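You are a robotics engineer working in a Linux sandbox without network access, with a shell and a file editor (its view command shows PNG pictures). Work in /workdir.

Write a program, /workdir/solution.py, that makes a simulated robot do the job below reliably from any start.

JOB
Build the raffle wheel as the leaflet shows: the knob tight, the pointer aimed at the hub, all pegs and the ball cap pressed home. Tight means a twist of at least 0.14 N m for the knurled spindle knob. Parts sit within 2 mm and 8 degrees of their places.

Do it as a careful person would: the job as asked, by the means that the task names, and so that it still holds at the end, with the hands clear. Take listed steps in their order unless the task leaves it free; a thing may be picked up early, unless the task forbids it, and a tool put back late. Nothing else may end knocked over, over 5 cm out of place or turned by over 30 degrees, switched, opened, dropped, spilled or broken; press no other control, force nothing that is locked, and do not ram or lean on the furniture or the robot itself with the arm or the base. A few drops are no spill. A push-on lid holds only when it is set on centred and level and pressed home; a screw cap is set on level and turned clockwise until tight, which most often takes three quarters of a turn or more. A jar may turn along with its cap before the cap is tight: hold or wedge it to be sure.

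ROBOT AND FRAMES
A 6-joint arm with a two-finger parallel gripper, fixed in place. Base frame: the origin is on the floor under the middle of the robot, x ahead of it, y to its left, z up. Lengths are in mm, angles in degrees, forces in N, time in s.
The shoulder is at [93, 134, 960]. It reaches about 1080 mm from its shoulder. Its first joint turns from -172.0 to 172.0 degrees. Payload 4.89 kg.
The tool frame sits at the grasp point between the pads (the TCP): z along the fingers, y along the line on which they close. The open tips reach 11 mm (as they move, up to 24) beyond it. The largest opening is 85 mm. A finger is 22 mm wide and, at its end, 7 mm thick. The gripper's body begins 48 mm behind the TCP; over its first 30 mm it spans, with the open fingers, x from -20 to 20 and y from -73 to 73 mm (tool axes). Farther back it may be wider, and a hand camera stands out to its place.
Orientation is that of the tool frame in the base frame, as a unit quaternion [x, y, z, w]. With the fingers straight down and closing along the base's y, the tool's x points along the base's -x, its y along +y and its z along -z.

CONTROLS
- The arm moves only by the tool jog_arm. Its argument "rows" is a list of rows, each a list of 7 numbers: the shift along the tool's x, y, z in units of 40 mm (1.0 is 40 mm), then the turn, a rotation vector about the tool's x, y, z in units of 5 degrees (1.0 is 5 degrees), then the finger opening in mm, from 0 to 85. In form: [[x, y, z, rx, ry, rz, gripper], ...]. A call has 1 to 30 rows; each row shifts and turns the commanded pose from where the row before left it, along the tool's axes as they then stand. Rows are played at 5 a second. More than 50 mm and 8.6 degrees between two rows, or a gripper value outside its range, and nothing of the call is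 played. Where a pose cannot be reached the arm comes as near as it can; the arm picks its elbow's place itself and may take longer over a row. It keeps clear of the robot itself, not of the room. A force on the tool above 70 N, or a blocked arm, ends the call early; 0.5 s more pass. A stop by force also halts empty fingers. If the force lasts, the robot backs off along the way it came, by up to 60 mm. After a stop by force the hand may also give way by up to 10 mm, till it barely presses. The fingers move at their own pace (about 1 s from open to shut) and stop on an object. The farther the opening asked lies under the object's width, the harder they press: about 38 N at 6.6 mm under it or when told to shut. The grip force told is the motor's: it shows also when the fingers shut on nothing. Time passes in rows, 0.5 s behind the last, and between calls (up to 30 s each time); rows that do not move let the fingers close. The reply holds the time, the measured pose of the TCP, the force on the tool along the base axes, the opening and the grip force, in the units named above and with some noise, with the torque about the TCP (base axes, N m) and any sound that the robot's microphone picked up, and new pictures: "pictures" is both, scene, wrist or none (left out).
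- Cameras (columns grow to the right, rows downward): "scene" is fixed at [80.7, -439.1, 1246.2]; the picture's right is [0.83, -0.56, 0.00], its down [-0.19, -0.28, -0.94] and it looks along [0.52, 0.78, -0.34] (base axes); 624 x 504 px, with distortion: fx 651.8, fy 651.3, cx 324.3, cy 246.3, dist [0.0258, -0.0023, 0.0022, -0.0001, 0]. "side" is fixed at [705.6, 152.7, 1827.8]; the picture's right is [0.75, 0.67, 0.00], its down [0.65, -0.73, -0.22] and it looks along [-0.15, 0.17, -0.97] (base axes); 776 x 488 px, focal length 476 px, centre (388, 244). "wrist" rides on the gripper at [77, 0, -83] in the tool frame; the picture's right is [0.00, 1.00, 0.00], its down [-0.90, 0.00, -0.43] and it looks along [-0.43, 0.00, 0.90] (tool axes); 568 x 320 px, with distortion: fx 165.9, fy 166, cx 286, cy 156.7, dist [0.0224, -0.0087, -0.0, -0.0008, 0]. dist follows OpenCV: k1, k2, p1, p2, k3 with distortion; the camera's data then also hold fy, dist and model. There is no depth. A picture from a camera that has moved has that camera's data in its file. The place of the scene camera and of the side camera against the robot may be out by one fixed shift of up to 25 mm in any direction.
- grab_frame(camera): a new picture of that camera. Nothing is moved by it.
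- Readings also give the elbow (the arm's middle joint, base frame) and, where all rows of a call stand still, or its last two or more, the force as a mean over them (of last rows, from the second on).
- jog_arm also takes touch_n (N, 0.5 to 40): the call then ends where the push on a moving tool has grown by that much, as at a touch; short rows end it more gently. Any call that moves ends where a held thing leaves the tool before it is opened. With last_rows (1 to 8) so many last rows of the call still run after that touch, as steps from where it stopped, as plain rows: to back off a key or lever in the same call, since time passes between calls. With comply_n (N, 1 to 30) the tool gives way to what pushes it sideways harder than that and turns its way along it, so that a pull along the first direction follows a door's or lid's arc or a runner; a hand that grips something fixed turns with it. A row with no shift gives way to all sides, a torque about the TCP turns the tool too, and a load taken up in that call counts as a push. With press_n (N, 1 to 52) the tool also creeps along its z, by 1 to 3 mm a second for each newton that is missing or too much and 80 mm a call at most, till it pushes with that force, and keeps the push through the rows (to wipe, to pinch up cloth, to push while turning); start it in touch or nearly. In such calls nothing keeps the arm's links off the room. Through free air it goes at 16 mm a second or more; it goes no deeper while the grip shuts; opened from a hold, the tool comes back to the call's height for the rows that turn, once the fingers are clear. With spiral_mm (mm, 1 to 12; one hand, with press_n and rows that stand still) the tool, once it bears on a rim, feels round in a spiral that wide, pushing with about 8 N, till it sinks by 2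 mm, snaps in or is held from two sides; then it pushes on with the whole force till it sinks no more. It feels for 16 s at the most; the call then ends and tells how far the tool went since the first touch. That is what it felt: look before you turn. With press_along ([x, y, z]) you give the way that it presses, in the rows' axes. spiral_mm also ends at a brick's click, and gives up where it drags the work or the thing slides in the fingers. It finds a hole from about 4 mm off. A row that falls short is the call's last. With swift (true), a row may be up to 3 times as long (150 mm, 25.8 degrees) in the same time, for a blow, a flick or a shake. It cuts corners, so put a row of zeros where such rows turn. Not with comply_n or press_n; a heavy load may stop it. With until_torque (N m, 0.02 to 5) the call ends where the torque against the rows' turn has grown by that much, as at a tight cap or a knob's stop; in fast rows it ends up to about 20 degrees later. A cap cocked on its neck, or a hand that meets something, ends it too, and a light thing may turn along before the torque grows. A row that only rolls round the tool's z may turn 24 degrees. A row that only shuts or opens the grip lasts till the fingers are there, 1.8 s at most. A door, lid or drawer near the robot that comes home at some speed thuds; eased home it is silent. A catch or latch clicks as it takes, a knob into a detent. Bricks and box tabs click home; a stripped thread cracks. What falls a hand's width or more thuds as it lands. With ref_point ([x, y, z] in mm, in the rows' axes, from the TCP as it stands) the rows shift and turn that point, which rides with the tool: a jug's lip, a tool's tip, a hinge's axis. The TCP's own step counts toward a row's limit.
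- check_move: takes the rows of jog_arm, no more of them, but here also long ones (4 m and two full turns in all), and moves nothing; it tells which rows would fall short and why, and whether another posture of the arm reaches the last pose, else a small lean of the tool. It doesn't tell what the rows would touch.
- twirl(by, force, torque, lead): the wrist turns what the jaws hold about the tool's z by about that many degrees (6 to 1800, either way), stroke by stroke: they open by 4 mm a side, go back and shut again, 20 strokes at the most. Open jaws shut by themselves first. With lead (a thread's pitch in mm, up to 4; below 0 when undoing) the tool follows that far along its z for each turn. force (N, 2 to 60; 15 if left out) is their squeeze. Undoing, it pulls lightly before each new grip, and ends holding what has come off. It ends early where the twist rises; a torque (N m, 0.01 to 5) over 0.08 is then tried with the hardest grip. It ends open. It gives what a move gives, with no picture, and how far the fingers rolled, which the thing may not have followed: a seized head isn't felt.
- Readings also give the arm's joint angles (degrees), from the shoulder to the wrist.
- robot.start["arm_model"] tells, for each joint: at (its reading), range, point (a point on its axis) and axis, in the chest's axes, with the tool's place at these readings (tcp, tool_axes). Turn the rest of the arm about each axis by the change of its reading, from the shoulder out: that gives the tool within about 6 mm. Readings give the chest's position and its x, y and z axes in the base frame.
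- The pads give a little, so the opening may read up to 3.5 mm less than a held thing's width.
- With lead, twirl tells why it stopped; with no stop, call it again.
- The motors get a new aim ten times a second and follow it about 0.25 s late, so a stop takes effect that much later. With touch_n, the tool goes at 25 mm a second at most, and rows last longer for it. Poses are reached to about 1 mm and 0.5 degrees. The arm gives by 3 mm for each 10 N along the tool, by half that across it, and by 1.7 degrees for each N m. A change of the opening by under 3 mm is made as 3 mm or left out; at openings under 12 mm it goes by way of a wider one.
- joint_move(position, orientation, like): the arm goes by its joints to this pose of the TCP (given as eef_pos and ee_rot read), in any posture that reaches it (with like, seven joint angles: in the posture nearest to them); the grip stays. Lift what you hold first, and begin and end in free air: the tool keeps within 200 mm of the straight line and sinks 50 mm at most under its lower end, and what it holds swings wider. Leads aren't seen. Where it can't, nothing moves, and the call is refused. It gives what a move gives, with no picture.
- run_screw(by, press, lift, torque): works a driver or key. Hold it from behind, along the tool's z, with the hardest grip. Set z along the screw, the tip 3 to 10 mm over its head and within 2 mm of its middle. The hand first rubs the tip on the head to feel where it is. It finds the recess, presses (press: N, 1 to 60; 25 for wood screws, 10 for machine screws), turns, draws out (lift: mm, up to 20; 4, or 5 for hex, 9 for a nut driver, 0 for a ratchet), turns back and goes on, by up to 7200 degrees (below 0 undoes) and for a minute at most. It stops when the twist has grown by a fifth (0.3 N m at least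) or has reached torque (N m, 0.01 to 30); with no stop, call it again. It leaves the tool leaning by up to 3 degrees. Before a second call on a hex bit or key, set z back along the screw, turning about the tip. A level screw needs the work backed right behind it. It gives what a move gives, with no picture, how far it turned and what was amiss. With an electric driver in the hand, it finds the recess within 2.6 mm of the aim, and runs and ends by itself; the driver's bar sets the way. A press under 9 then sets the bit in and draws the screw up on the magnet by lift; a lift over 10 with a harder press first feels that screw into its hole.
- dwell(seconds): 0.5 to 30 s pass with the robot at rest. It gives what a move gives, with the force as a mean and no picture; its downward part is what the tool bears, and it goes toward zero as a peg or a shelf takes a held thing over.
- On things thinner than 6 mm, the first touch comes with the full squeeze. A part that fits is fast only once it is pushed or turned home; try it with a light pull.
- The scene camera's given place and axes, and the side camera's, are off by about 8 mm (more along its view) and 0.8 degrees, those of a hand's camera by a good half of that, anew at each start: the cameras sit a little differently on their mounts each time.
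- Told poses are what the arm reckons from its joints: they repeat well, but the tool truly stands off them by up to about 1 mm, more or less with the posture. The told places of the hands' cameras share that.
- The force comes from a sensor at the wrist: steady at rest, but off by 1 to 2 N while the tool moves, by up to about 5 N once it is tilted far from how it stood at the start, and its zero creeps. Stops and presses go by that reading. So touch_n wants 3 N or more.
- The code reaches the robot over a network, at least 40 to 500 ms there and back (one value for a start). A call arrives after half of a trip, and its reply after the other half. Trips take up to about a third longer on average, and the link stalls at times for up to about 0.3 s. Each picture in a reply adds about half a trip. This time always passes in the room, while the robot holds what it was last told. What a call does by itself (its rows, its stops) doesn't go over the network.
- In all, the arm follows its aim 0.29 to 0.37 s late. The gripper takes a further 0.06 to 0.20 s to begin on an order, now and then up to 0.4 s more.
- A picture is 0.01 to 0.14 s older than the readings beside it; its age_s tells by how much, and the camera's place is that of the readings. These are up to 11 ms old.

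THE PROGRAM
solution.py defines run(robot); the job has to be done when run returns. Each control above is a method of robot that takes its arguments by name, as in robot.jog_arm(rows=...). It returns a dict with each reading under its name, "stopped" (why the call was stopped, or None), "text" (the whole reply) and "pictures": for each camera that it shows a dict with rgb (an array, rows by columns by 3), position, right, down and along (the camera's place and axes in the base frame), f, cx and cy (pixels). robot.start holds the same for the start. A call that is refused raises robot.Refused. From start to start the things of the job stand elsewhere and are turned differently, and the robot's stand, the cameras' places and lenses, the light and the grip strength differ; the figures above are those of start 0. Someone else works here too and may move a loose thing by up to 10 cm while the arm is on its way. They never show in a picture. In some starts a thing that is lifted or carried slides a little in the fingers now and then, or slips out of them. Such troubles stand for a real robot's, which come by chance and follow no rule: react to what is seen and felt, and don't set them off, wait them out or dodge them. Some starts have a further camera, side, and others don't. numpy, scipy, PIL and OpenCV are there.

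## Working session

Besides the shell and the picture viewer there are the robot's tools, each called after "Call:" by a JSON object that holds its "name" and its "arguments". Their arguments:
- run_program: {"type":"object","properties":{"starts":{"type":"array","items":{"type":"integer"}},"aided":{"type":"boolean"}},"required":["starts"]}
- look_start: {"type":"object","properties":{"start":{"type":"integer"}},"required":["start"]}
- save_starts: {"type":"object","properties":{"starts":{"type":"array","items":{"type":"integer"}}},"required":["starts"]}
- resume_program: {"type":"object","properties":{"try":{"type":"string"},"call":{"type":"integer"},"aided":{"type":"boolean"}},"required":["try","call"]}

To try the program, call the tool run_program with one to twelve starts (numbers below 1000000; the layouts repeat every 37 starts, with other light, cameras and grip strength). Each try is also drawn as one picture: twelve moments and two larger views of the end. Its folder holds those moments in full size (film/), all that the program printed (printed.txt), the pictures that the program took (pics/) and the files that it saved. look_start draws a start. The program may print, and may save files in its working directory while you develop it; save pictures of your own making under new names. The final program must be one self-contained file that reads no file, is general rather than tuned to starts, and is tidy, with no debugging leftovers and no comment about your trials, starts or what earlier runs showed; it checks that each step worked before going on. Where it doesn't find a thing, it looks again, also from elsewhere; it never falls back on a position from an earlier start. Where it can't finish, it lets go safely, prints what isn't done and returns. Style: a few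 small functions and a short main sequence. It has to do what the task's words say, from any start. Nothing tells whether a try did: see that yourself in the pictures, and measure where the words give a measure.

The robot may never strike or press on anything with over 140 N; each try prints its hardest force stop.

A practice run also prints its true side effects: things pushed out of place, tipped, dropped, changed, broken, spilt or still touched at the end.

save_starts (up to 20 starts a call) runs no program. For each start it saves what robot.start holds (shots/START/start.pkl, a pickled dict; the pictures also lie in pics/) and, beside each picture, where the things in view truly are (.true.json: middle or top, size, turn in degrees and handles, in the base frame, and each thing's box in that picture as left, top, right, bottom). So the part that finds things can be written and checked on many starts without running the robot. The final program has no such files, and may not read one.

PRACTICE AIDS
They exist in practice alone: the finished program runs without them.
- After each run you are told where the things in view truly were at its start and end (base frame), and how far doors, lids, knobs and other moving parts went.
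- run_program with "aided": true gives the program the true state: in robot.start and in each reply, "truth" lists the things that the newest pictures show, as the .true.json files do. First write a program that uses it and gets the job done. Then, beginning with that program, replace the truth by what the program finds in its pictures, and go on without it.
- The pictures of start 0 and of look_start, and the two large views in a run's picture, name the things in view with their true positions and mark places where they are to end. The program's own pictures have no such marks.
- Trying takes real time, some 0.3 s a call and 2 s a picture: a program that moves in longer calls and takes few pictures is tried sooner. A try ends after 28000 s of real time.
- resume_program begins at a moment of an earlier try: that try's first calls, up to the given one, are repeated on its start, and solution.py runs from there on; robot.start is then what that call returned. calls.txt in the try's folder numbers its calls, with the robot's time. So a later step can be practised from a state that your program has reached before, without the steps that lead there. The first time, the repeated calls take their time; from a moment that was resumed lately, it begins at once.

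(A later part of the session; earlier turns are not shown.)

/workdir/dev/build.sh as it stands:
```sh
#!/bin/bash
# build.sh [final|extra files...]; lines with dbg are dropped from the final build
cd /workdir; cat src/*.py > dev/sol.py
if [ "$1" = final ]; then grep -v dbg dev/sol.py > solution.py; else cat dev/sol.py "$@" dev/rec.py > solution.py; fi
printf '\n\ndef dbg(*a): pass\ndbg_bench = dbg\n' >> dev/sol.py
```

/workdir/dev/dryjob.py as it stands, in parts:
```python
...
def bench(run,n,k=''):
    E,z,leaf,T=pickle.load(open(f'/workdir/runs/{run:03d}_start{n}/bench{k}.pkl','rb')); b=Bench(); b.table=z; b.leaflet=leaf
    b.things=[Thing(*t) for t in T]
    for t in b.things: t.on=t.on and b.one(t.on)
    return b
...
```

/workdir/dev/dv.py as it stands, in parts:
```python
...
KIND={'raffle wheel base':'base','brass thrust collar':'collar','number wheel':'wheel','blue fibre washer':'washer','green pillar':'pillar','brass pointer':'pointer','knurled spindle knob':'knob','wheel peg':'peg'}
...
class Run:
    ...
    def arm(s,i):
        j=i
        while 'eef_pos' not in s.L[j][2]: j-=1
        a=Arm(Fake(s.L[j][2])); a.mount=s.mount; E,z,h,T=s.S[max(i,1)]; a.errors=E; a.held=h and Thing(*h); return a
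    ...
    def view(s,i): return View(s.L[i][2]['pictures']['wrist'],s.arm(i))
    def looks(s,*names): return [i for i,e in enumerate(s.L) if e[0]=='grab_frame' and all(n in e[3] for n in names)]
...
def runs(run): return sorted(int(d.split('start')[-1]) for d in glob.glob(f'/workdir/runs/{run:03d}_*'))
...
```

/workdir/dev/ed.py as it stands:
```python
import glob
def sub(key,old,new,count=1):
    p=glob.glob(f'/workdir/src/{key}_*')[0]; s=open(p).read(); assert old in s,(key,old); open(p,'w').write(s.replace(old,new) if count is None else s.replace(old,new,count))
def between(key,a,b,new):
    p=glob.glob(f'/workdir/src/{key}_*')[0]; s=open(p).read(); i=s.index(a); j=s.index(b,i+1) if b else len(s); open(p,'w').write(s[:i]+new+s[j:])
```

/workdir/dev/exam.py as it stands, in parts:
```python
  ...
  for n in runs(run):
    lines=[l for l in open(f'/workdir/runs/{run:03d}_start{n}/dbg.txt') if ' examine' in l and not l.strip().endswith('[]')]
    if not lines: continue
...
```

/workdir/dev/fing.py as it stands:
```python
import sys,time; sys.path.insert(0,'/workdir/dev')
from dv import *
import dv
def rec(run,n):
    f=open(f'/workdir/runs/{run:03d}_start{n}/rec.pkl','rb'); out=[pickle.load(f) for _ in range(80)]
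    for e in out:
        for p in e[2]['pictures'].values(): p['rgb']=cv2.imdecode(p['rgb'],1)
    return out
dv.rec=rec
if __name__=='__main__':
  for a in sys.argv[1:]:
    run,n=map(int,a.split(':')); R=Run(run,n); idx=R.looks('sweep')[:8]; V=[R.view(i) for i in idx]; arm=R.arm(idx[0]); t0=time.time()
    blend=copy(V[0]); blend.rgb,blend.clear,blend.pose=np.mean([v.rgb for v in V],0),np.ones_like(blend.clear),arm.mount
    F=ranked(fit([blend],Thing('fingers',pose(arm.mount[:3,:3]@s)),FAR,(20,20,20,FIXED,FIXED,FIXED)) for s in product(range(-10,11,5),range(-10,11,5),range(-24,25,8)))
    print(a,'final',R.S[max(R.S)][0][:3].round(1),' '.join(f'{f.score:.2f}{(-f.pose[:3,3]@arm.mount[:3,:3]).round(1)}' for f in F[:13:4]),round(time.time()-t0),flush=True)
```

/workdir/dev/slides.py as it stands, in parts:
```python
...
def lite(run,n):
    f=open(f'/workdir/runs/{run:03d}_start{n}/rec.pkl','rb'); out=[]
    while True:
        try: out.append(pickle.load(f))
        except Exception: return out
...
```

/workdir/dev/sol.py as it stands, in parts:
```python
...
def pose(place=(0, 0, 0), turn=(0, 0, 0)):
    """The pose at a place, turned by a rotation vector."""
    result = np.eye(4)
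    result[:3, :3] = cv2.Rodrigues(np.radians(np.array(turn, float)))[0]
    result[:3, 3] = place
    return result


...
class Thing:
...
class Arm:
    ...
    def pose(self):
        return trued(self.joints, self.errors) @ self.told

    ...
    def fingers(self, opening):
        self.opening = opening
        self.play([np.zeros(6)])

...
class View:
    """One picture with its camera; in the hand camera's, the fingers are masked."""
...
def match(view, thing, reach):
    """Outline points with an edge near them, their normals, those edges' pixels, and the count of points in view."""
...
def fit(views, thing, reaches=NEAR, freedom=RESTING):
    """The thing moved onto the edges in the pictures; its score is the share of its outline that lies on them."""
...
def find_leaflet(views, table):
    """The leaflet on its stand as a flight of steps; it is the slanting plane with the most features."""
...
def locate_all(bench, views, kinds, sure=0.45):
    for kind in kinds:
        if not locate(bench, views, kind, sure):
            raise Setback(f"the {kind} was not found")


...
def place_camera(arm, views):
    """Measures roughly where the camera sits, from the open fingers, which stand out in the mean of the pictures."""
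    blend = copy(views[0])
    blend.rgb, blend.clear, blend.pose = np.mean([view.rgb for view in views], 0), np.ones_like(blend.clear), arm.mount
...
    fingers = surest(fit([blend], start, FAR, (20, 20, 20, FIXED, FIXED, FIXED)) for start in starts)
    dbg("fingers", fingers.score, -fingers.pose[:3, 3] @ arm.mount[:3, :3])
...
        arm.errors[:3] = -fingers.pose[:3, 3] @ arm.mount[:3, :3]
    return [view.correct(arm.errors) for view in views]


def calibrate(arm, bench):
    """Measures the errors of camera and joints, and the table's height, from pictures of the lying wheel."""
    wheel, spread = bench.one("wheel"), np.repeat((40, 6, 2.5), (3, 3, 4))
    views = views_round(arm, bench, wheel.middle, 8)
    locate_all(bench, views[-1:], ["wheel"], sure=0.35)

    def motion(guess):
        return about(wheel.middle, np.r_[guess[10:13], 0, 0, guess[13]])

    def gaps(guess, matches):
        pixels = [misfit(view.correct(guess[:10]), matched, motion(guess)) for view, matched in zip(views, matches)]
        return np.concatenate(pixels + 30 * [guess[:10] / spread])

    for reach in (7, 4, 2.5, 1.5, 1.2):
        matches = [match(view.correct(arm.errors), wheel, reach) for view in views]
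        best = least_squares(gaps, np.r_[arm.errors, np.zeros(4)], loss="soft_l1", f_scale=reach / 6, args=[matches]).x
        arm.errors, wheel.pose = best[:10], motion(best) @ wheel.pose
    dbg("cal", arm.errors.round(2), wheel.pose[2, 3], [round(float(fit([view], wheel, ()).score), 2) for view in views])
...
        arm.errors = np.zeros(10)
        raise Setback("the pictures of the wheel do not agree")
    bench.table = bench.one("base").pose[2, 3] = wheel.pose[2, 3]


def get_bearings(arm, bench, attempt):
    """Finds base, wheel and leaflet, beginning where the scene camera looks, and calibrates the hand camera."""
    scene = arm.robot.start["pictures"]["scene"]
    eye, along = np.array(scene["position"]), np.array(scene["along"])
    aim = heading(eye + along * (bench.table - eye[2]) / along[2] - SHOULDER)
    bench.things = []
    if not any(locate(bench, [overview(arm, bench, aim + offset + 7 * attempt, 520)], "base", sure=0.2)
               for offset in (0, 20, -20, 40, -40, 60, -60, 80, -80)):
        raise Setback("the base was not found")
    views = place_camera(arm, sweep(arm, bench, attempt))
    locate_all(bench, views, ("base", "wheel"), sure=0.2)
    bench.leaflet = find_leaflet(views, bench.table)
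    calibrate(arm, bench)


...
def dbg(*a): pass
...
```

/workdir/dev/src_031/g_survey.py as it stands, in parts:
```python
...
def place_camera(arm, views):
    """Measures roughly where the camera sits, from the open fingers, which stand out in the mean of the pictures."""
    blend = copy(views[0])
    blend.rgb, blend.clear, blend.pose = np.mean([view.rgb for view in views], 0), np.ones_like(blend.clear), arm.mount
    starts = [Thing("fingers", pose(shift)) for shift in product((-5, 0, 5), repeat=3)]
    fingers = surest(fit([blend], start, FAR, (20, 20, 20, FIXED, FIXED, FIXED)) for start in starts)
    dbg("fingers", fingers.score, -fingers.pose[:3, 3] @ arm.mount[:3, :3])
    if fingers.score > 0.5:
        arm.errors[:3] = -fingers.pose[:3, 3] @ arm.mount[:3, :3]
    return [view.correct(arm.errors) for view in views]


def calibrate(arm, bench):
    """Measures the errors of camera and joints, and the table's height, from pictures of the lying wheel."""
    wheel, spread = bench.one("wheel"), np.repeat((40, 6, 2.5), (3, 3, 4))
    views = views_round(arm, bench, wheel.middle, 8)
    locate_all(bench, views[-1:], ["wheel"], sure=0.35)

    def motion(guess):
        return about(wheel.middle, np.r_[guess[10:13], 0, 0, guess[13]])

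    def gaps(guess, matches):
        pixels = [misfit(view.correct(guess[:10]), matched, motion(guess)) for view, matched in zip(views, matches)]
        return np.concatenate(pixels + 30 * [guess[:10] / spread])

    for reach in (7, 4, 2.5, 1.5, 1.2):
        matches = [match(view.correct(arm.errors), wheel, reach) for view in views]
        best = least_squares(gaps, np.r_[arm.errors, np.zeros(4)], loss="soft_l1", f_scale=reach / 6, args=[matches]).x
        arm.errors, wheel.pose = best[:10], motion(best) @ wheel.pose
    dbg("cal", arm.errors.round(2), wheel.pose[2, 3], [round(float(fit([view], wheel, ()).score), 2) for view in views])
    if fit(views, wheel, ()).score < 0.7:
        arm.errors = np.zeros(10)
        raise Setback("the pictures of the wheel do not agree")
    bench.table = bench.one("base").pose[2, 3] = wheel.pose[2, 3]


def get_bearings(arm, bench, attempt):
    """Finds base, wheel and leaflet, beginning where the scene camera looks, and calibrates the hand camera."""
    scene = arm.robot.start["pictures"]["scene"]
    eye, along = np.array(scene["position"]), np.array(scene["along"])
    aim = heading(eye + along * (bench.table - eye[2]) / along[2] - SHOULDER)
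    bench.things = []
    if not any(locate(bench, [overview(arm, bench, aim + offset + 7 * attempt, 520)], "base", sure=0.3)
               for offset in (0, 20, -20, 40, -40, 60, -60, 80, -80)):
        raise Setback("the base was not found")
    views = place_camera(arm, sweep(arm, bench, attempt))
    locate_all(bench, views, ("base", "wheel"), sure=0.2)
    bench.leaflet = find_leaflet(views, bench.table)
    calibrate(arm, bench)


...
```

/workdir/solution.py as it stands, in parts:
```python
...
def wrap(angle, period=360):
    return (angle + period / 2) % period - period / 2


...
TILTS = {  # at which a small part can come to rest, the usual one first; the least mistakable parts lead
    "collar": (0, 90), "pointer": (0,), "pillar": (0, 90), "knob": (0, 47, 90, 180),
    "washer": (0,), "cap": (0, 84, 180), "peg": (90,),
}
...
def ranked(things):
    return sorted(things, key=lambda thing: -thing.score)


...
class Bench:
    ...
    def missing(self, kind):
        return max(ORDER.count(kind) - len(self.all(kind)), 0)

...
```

```bash
cd /workdir && cat > /tmp/e.py <<'EOF'
import sys; sys.path.insert(0,'/workdir/dev')
from ed import *
sub('g','''    starts = [Thing("fingers", pose(shift)) for shift in product((-5, 0, 5), repeat=3)]
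''','''    shifts = product(range(-12, 13, 4), range(-12, 13, 4), range(-30, 31, 6))  # it is most unsure along its view
    starts = [Thing("fingers", pose(arm.mount[:3, :3] @ shift)) for shift in shifts]
''')
sub('g','if fingers.score > 0.5:','if fingers.score > 0.4:')
sub('g','"base", sure=0.3)','"base", sure=0.2)')
sub('g','if fit(views, wheel, ()).score < 0.7:','if min(fit([view], wheel, ()).score for view in views) < 0.5:')
EOF
python /tmp/e.py && dev/build.sh; cat > /tmp/t.py <<'EOF'
import sys; sys.path.insert(0,'/workdir/dev')
from fing import *
R=Run(31,294); sol.dbg=lambda *a:print(*a)
for k in (0,1):
    idx=R.looks('sweep')[8*k:8*k+8]; arm=R.arm(idx[0]); b=R.bench(idx[0]); V=place_camera(arm,[R.view(i) for i in idx]); locate_all(b,V,('base','wheel'),sure=.2)
    print(find_leaflet(V,b.table)[0][:4,:2].round().tolist())
    def vr(*a):
        out=[]
        for i in R.looks('calibrate')[8*k:8*k+8]:
            x=R.arm(i); x.errors=arm.errors; out.append(View(R.L[i][2]['pictures']['wrist'],x))
        return out
    sol.views_round=vr; calibrate(arm,b)
EOF
python /tmp/t.py; for d in runs/0{21,23,24,30,31}_start*; do grep -h " cal " $d/dbg.txt | tail -1 | python -c "
import sys,numpy as np
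for l in sys.stdin: print(min(eval(l[l.rindex('['):])),end=' ')"; done
```

```text
fingers 0.7007386934629328 [ 6.76 -8.48 16.76]
base [0.72]
wheel [0.84]
[[325.0, 833.0], [308.0, 634.0], [812.0, 589.0], [830.0, 789.0]]
wheel [0.92]
cal [ 6.06 -7.3  15.92  0.26  0.49 -0.01 -0.03  0.01 -0.03 -0.04] 750.5046175591734 [0.97, 0.96, 0.98, 0.91, 0.93, 0.95, 0.95, 0.95]
fingers 0.6948773073951312 [ 6.76 -8.51 16.82]
base [0.75]
wheel [0.79 0.11]
[[322.0, 833.0], [305.0, 634.0], [813.0, 589.0], [830.0, 789.0]]
wheel [0.93]
cal [ 5.92 -7.31 15.77  0.25  0.48  0.12 -0.05  0.05  0.   -0.08] 750.6194676356525 [0.98, 0.93, 0.97, 0.93, 0.94, 0.95, 0.97, 0.94]
0.9 0.85 0.83 0.87 0.82 0.91 0.79 0.84 0.84 0.08 0.77 0.89 0.8 0.87 0.81 0.89 0.89 0.8 0.89 0.82 0.9 0.93 0.8 0.82 0.82 0.88 0.89 0.86 0.89 0.78 0.84 0.78 0.86 0.71 0.73 0.71 0.91 0.84 0.78 0.83 0.89 0.86 0.83 0.87 0.78 0.75 0.68 0.87 0.86 0.91 0.75 0.74 0.85 0.81 0.87 0.89 0.89 0.85 0.07 0.78 
```

```bash
cd /workdir && for n in 260 267 288; do echo == $n; grep "cost\|   try\|SETBACK\|SLID" runs/031_start$n/dbg.txt | python -c "
import sys,re
for l in sys.stdin:
    w=l.split()
    if 'cost' in l: print(); print(w[0],w[2],w[-3],w[-1],end=': ')
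    elif 'try' in l: print(f'({w[3]},{w[4]}){w[5][0]}',end=' ')
    else: print(w[2],end=' ')
" | grep " peg" | cut -c1-230; done
```

```text
== 260
[185 peg True 133.23: (-0.06,0.23)F (1.78,-0.33)F (-0.28,0.0)F (-1.59,0.34)T 
[261 peg True inf: 
[274 peg True inf: 
[286 peg True 120.51: (-0.66,-0.36)F (-1.2,0.6)T 
[330 peg True 126.24: (-1.14,0.3)F (-0.41,-0.06)F (-1.98,-0.47)F (-0.3,1.94)F (-1.8,2.04)F (-2.26,-0.02)F (-0.03,0.38)F (-0.92,1.31)F (-2.54,0.87)F (0.86,0.82)F SETBACK 
[583 peg True 124.41: (-1.28,0.89)T 
[612 peg True 123.3: (-0.72,0.71)F (-2.26,0.65)F (-1.48,0.03)T 
[675 peg False 21.45: (-0.44,0.07)T 
[703 peg False 21.95: (0.44,0.09)T 
[732 peg False 21.54: (-0.16,-0.3)T 
[761 peg False 22.45: (-0.22,0.47)T 
[790 peg False 24.14: (0.01,0.27)T 
[818 peg False 25.14: (-0.12,0.1)T 
[846 peg False 32.14: (0.02,-0.09)F (-0.72,0.41)F (0.29,0.89)F (1.71,-0.24)F (-1.31,-0.35)F (1.47,-1.69)F (0.0,-0.9)T 
[959 peg False 29.34: (0.2,-0.77)T 
== 267
[176 peg True inf: 
[188 peg True 232.08: (-0.66,0.01)F (0.6,-0.36)F (-0.12,0.07)F (0.17,1.2)F (1.88,0.53)F (-1.29,0.18)F (-0.71,-1.95)F (2.3,0.06)F (0.9,-1.1)F (-1.59,-0.61)F SETBACK 
[391 peg True inf: 
[391 peg True 121.8: (-0.52,-0.06)T 
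[419 peg True inf: 
[419 peg True 199.3: (-0.57,-0.34)F (0.64,0.81)F (0.7,-0.82)F (-0.76,0.48)T 
[497 peg True inf: 
[497 peg False 24.34: (-0.75,-0.52)T 
[527 peg True inf: 
[527 peg False 30.22: (-0.22,-0.1)T 
[557 peg True inf: 
[557 peg False 26.29: (-0.46,0.23)T 
[586 peg True inf: 
[586 peg False 23.77: (-0.61,0.15)F (0.91,-0.58)F (0.22,0.71)F (-0.65,-1.21)F (-0.98,-0.07)F (0.32,0.47)F (-2.28,0.0)F (2.63,0.49)F (-1.02,0.88)F (-0.21,-0.74)F SETBACK 
[798 peg True inf: 
[798 peg False 23.22: (-0.56,-1.02)F (0.08,0.4)T 
[842 peg True inf: 
[842 peg False 26.16: (0.4,1.03)T 
[871 peg True inf: 
[871 peg False 24.5: (0.57,1.21)F (0.4,0.83)T 
[914 peg True inf: 
[914 peg False 27.4: (0.61,0.92)F (0.14,0.94)T 
[958 peg True inf: 
[958 peg False 31.08: (0.22,0.87)F (-1.38,1.1)F (0.87,0.55)F (-0.43,-0.17)F (0.25,1.5)F (1.47,0.44)F (1.36,1.92)F (-0.84,1.18)F (1.43,-0.78)F (-1.33,0.1)F SETBACK 
[1154 peg True inf: 
[1154 peg False 27.47: (-0.12,1.56)F (-0.01,0.21)T 
[1196 peg True inf: 
[1196 peg False 28.8: (0.29,1.02)T 
[1224 peg True inf: SETBACK 
[1268 peg True inf: 
[1280 peg True 129.43: (-0.61,-0.15)T 
== 288
[162 peg True inf: 
[174 peg True 195.28: (-0.11,-0.93)F (-0.66,-0.24)F (-0.36,0.23)F (1.26,0.86)T 
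[249 peg True inf: 
[261 peg True 135.17: (-0.05,0.34)F (0.68,-0.27)T 
[320 peg True inf: 
[332 peg True 124.89: (-0.05,0.57)F (0.82,-0.74)F (-0.28,-1.05)T 
[391 peg True 127.05: (-0.89,-0.38)T 
[434 peg True 129.86: (-0.43,-0.96)T 
[464 peg False 21.09: (-0.59,0.13)F (0.96,0.37)F (0.5,-0.85)T 
[523 peg False 23.57: (-0.4,-0.13)T 
[552 peg False 27.43: (0.24,0.05)T 
[584 peg False 24.59: (-0.43,0.02)F (1.38,-0.77)F (0.15,0.67)F (0.16,-1.05)F (-2.23,-0.05)F (1.91,0.48)F (-0.93,-0.59)T 
[702 peg False 24.06: (-0.55,-0.51)F (1.04,0.08)T 
[745 peg False 26.43: (0.0,-0.07)T SETBACK 
[812 peg True 135.71: (-0.07,-0.2)F (-0.21,-0.42)F (-0.63,-0.92)F (1.07,-2.06)F (1.53,-0.9)F (-0.82,-0.9)F (-2.7,0.17)F (0.36,0.21)F (-1.64,-0.82)F (-0.22,-2.02)F SETBACK 
[1006 peg True 133.25: (0.08,-0.96)T 
```

```bash
cd /workdir && cat > dev/seq.py <<'EOF'
"seq.py run start a b : per try, in-hand fits, wheel refreshes and presses"
import sys,re; sys.path.insert(0,'/workdir/dev')
from slides import *
run,n,a,b=map(int,sys.argv[1:5]); L=lite(run,n)
for l in open(f'/workdir/runs/{run:03d}_start{n}/dbg.txt'):
    m=re.match(r'\[(\d+) \d+\]\s+(.*)',l)
    if not m or not a<=int(m[1])<=b: continue
    i=int(m[1]); w=m[2].replace('[',' ').replace(']',' ').split()
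    if w[0]=='in': print(f'h{w[2]}>{w[3]}({float(w[5]):.1f},{float(w[7]):.1f},{float(w[8]):.0f})',end=' ')
    elif w[0]=='refresh': print(f'{w[1][0]}{w[2]}({float(w[3]):.1f},{float(w[4]):.1f},{float(w[8]):.1f})',end=' ')
    elif w[0]=='aimed':
        t=min((t for t in L[i][2].get('truth',[]) if 'peg' in t['name']),key=lambda t:norm(np.array(t['centre'])-L[i][2]['eef_pos']),default=None)
        print('tilt',t['tilt'] if t and norm(np.array(t['centre'])-L[i][2]['eef_pos'])<40 else '?',end=' ')
    elif w[0]=='press': print(f'{float(w[2]):.1f}/{float(w[3]):.0f}',end=' ')
    elif w[0]=='try': print('=>',*w[1:4])
    else: print(m[2][:60],end=' ')
EOF
python dev/seq.py 31 267 586 735; echo; python dev/seq.py 31 267 958 1105;  echo; python dev/seq.py 31 260 330 480
```

```text
peg [591.68 552.97 756.48] True cost inf stopover inf peg [713.49 458.71 772.98] False cost 23.77 p0.92(-1.5,0.7,0.0) p0.75(0.6,-0.3,-0.0) grip 12.0 [1.1, -0.8, 1.2] [ 0.33 -0.14  0.02] h0.27>0.42(0.5,0.2,0) h0.3>0.35(0.2,0.1,-0) w0.88(0.7,-0.0,-1.0) h0.2>0.24(0.4,0.2,0) w0.86(-0.0,-0.4,-0.1) tilt 0 8.7/0 7.0/2 6.2/5 6.2/5 6.0/9 => -0.61 0.15 False
h0.15>0.25(0.3,0.2,0) h0.37>0.39(0.0,0.1,-0) w0.91(-0.8,0.3,0.6) h0.19>0.27(0.3,0.2,0) w0.89(0.2,-0.3,-0.2) tilt 0 8.6/0 6.7/1 5.4/2 4.4/4 3.6/6 3.3/7 3.1/9 => 0.91 -0.58 False
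h0.15>0.2(0.3,0.2,0) h0.38>0.41(0.1,0.1,0) w0.87(-0.2,0.2,0.4) h0.17>0.22(0.4,0.3,0) w0.89(0.0,-0.0,-0.3) tilt 1 8.5/1 6.5/1 5.7/4 5.6/7 5.5/10 => 0.22 0.71 False
h0.19>0.22(0.2,0.2,0) h0.4>0.42(0.0,0.1,-0) w0.9(-0.2,0.2,0.9) h0.2>0.27(0.3,0.2,0) w0.88(0.1,-0.3,-0.3) tilt 0 8.3/0 6.6/1 5.4/2 5.1/4 5.0/7 4.8/9 => -0.65 -1.21 False
h0.18>0.21(0.2,0.2,0) h0.35>0.38(0.1,0.1,-0) w0.93(0.0,-0.1,0.5) h0.21>0.29(0.2,0.2,-0) w0.91(0.0,-0.2,-0.2) tilt 0 8.7/-0 7.0/0 5.6/2 5.5/7 5.3/9 => -0.98 -0.07 False
h0.17>0.24(0.3,0.2,0) h0.35>0.38(0.0,0.1,-0) w0.9(-0.2,0.5,0.0) h0.19>0.26(0.4,0.3,0) w0.87(0.1,-0.3,-0.2) tilt 0 8.1/0 6.3/1 4.9/2 4.5/7 4.4/7 4.4/10 => 0.32 0.47 False
h0.2>0.28(0.2,0.2,-0) h0.32>0.34(0.1,0.1,-0) w0.91(0.0,-0.1,0.1) h0.2>0.25(0.2,0.2,-0) w0.93(0.1,-0.0,-0.1) tilt 0 9.5/-0 7.4/1 5.5/1 5.3/5 5.2/7 5.1/10 => -2.28 0.0 False
h0.17>0.21(0.2,0.2,0) h0.34>0.39(0.1,0.1,-0) w0.93(-0.2,0.3,0.1) h0.2>0.23(0.3,0.2,0) w0.92(0.0,-0.2,-0.2) tilt 1 8.5/0 6.4/1 5.6/5 5.5/7 5.4/10 => 2.63 0.49 False
h0.17>0.22(0.3,0.2,0) h0.36>0.39(0.1,0.2,-0) w0.91(0.2,-0.3,0.5) h0.19>0.26(0.4,0.3,0) w0.91(-0.0,0.1,-0.3) tilt 1 8.4/0 6.7/1 5.5/3 5.3/7 5.1/9 => -1.02 0.88 False
h0.19>0.27(0.2,0.1,0) 
peg [591.56 553.05 756.48] True cost inf stopover inf peg [714.07 505.09 772.98] False cost 31.08 p0.91(-1.2,1.0,-0.0) p0.86(-0.1,-0.4,0.0) grip 11.7 [0.5, -1.3, 1.0] [-0.08  0.18  0.41] h0.26>0.38(0.4,0.5,-0) h0.3>0.39(0.4,0.1,0) w0.88(-0.1,-0.2,-0.3) h0.42>0.44(0.2,-0.1,0) w0.88(-0.4,0.0,0.4) tilt 0 8.8/0 6.7/2 5.2/3 5.0/7 4.5/9 => 0.22 0.87 False
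h0.44>0.46(0.2,-0.1,0) h0.32>0.33(0.2,0.1,0) w0.88(0.8,-0.6,-0.8) h0.42>0.45(0.2,-0.1,0) w0.89(-0.4,0.1,0.3) tilt 0 8.4/1 6.6/0 5.8/5 5.7/10 => -1.38 1.1 False
h0.42>0.44(0.2,-0.1,0) h0.33>0.35(0.2,0.0,0) w0.87(0.3,-0.2,-0.5) h0.44>0.45(0.2,-0.1,0) w0.88(-0.2,0.2,0.3) tilt 0 8.0/0 6.3/0 5.4/4 5.0/8 4.8/9 => 0.87 0.55 False
h0.41>0.44(0.2,-0.1,0) h0.35>0.4(0.4,0.1,0) w0.87(0.4,-0.2,-1.0) h0.43>0.43(0.1,-0.1,0) w0.87(-0.3,0.2,0.3) tilt 0 8.9/0 6.3/0 5.8/5 5.4/8 => -0.43 -0.17 False
h0.44>0.43(0.1,-0.1,0) h0.18>0.45(0.6,0.2,0) w0.88(0.2,-0.2,0.0) h0.44>0.41(0.3,-0.0,0) w0.88(-0.1,0.3,0.3) tilt 0 8.1/0 6.2/0 5.5/6 5.3/9 => 0.25 1.5 False
h0.45>0.45(0.1,-0.1,0) h0.32>0.37(0.4,0.1,0) w0.89(0.2,-0.1,-0.9) h0.41>0.44(0.2,-0.1,0) w0.87(-0.4,0.1,0.5) tilt 0 8.8/-0 7.0/0 5.4/1 4.9/7 4.8/9 => 1.47 0.44 False
h0.43>0.45(0.2,-0.1,0) h0.24>0.36(0.4,0.1,0) w0.89(0.5,-0.0,-0.7) h0.45>0.46(0.2,-0.1,0) w0.9(-0.4,0.1,0.4) tilt 0 8.3/0 6.3/0 5.4/3 4.9/8 4.7/9 => 1.36 1.92 False
h0.44>0.44(0.2,-0.1,0) h0.27>0.31(0.3,0.1,0) w0.88(0.1,-0.2,-1.1) h0.42>0.45(0.2,-0.1,0) w0.88(-0.2,0.2,0.3) tilt 0 8.3/1 6.4/1 5.8/5 5.7/6 5.5/9 => -0.84 1.18 False
h0.41>0.43(0.2,-0.1,0) h0.29>0.45(0.5,0.1,0) w0.87(0.3,-0.4,-0.2) h0.44>0.43(0.1,-0.1,0) w0.88(-0.2,0.3,0.3) tilt 0 8.3/0 6.4/1 5.4/6 5.2/6 5.0/10 => 1.43 -0.78 False
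h0.41>0.44(0.2,-0.1,0) h0.28>0.48(0.5,0.1,0) w0.87(0.1,-0.6,-0.3) h0.42>0.44(0.2,-0.1,0) w0.87(-0.4,0.3,0.3) 
peg [542.43 253.31 756.46] True cost 126.24 p0.68(0.4,0.4,-0.0) p0.62(0.3,0.1,-0.0) touched -0.52 -0.12 p0.64(0.8,-0.0,-0.0) grip 11.5 [0.8, 1.2, 1.0] [-0.92 -0.03 -1.07] h0.39>0.33(-0.9,-0.4,0) h0.34>0.28(0.1,-0.1,-0) w0.94(0.5,-0.3,-0.1) h0.39>0.41(-0.0,-0.2,-0) w0.93(-0.1,-0.0,0.0) tilt 0 7.4/0 5.8/1 3.8/2 3.3/5 3.1/8 2.9/10 => -1.14 0.3 False
h0.34>0.31(0.1,-0.1,-0) h0.38>0.31(0.3,0.1,-0) w0.93(-0.9,0.2,0.2) h0.31>0.36(0.0,-0.2,-0) w0.91(0.3,0.1,-0.1) tilt 0 8.5/-0 6.4/0 4.0/1 2.8/3 2.4/5 1.9/6 1.4/9 => -0.41 -0.06 False
h0.35>0.36(0.0,-0.1,-0) h0.37>0.37(-0.0,-0.2,-0) w0.92(-0.0,0.1,-0.0) h0.38>0.31(0.1,-0.1,-0) w0.91(-0.0,-0.1,0.1) tilt 0 6.5/1 4.7/1 4.1/3 3.8/7 3.7/10 => -1.98 -0.47 False
h0.34>0.32(0.1,-0.0,-0) h0.4>0.35(0.0,-0.2,-0) w0.93(-0.1,-0.5,0.3) h0.44>0.4(0.0,-0.2,-0) w0.92(0.1,0.2,-0.1) tilt 0 8.1/0 6.6/1 4.5/0 3.7/4 3.5/7 3.3/10 => -0.3 1.94 False
h0.35>0.33(0.1,-0.0,-0) h0.38>0.34(0.1,-0.1,-0) w0.93(0.1,0.1,-0.2) h0.4>0.36(0.0,-0.2,-0) w0.92(-0.1,0.1,0.0) tilt 0 8.1/0 6.3/1 4.3/1 3.8/5 3.9/8 3.8/10 => -1.8 2.04 False
h0.35>0.31(0.1,-0.1,-0) h0.39>0.35(0.1,-0.1,-0) w0.93(-0.1,-0.1,-0.0) h0.42>0.41(0.0,-0.2,-0) w0.93(-0.0,0.0,0.0) tilt 0 8.0/-0 5.9/1 4.4/1 4.1/5 4.0/8 4.0/10 => -2.26 -0.02 False
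h0.41>0.34(0.1,-0.1,-0) h0.39>0.34(0.2,-0.1,-0) w0.93(0.2,0.2,-0.2) h0.36>0.34(0.0,-0.1,-0) w0.93(0.0,-0.2,0.1) tilt 0 7.6/0 5.9/0 3.8/1 3.1/4 2.8/7 2.6/10 => -0.03 0.38 False
h0.42>0.37(0.1,-0.1,-0) h0.39>0.35(0.1,-0.2,-0) w0.92(-0.2,-0.2,-0.1) h0.47>0.38(0.0,-0.1,-0) w0.92(0.0,0.1,-0.1) tilt 0 8.2/-0 6.3/0 4.3/2 3.8/5 3.6/8 => -0.92 1.31 False
h0.34>0.29(0.0,-0.2,-0) h0.43>0.38(0.0,-0.2,-0) w0.93(-0.2,-0.1,0.1) h0.37>0.35(0.0,-0.2,-0) w0.89(0.4,0.2,-0.1) tilt 0 7.7/0 5.8/0 4.3/3 4.1/5 3.9/7 3.7/10 => -2.54 0.87 False
```

```bash
cd /workdir && cat > /tmp/t.py <<'EOF'
import re,glob,collections,numpy as np
rows=[]; hits=[]
for f in sorted(glob.glob('/workdir/runs/02[134]_*/dbg.txt')+glob.glob('/workdir/runs/03[01]_*/dbg.txt')):
    k=None;seq=[];P=[]
    for l in open(f):
        m=re.match(r'\[\d+ \d+\] (\w+) \[.*\] (True|False) cost',l); w=l.split()
        if m: k=m[1]+('L' if m[2]=='True' else '');seq=[]
        if ' aimed ' in l: P=[]
        if '   press 8 ' in l: P.append((float(w[4]),float(w[5])))
        if '   try ' in l and k.startswith('peg') and P:
            i=next((i for i,p in enumerate(P) if p[1]>2.5),len(P)-1); sink=P[i][0]-P[-1][0]
            o=np.array([float(w[3]),float(w[4])])
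            if w[5]=='True':
                rows+=[(s,h,np.linalg.norm(o-q)) for s,h,q in seq]; hits.append((sink,P[-1][0]))
            else: seq.append((sink,P[-1][0],o))
X=np.array(rows)
for a,b in zip([-1,.3,.5,.7,.9,1.1,1.3],[.3,.5,.7,.9,1.1,1.3,1.6]):
    s=X[(X[:,0]>=a)&(X[:,0]<b)]; print(a,b,len(s),'h',np.median(s[:,1]).round(1),'d',np.percentile(s[:,2],[25,50,75]).round(2))
H=np.array(hits); print(np.histogram(H[:,0],[0,1,1.5,2,2.5,3,4,5,9])[0])
EOF
python /tmp/t.py
```

```text
-1 0.3 239 h 4.5 d [1.17 1.55 2.11]
0.3 0.5 147 h 4.2 d [1.05 1.32 1.67]
0.5 0.7 105 h 4.0 d [0.98 1.26 1.56]
0.7 0.9 34 h 3.5 d [0.99 1.32 1.78]
0.9 1.1 21 h 4.0 d [0.83 1.12 1.3 ]
1.1 1.3 10 h 2.7 d [0.9  1.41 1.76]
1.3 1.6 14 h 2.3 d [0.92 1.   1.33]
[  7   5  72 156 140 212  77  14]
```

```bash
cd /workdir && cat > /tmp/t.py <<'EOF'
import sys; sys.path.insert(0,'/workdir/dev')
from slides import *
for n in runs(31):
    L=lite(31,n); k=[i for i,e in enumerate(L) if e[0]=='twirl']
    if not k: continue
    Y=[]
    for e in L[k[-1]+6:]:
        T={KIND.get(t['name']):t for t in e[2].get('truth',[])}
        if 'knob' in T and 'base' in T: Y.append(T['knob']['yaw']-T['base']['yaw'])
    print(n,round(np.abs(wrap(np.array(Y)-Y[0])).max()),end='; ')
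EOF
python /tmp/t.py; cat dev/build.sh; cat > dev/x32.py <<'EOF'


class Enough(Exception):
    pass


def advance(arm, bench, kind):
    print("missing", [k for k in TILTS for _ in range(bench.missing(k))], arm.errors[:3].round(),
          " ".join(f"{t.kind[:3]}{t.score:.2f}" for t in ranked(bench.things)[-4:]))
    raise Enough


_whole = run


def run(robot):
    with suppress(Enough):
        _whole(robot)
EOF
dev/build.sh dev/x32.py && tail -5 solution.py
```

```text
259 0; 260 0; 261 1; 263 0; 266 0; 267 0; 288 0; 289 0; 290 0; 291 0; 295 0; #!/bin/bash
# build.sh [final|extra files...]; lines with dbg are dropped from the final build
cd /workdir; cat src/*.py > dev/sol.py
if [ "$1" = final ]; then grep -v dbg dev/sol.py > solution.py; else cat dev/sol.py "$@" dev/rec.py > solution.py; fi
printf '\n\ndef dbg(*a): pass\ndbg_bench = dbg\n' >> dev/sol.py

def dbg_bench(arm, bench, count=[0]):
    import pickle
    data = (arm.errors, bench.table, bench.leaflet, [(t.kind, t.pose, t.score, t.on and t.on.kind) for t in bench.things])
    pickle.dump(data, open(f'bench{count[0] or ""}.pkl', 'wb')); count[0] += 1
```

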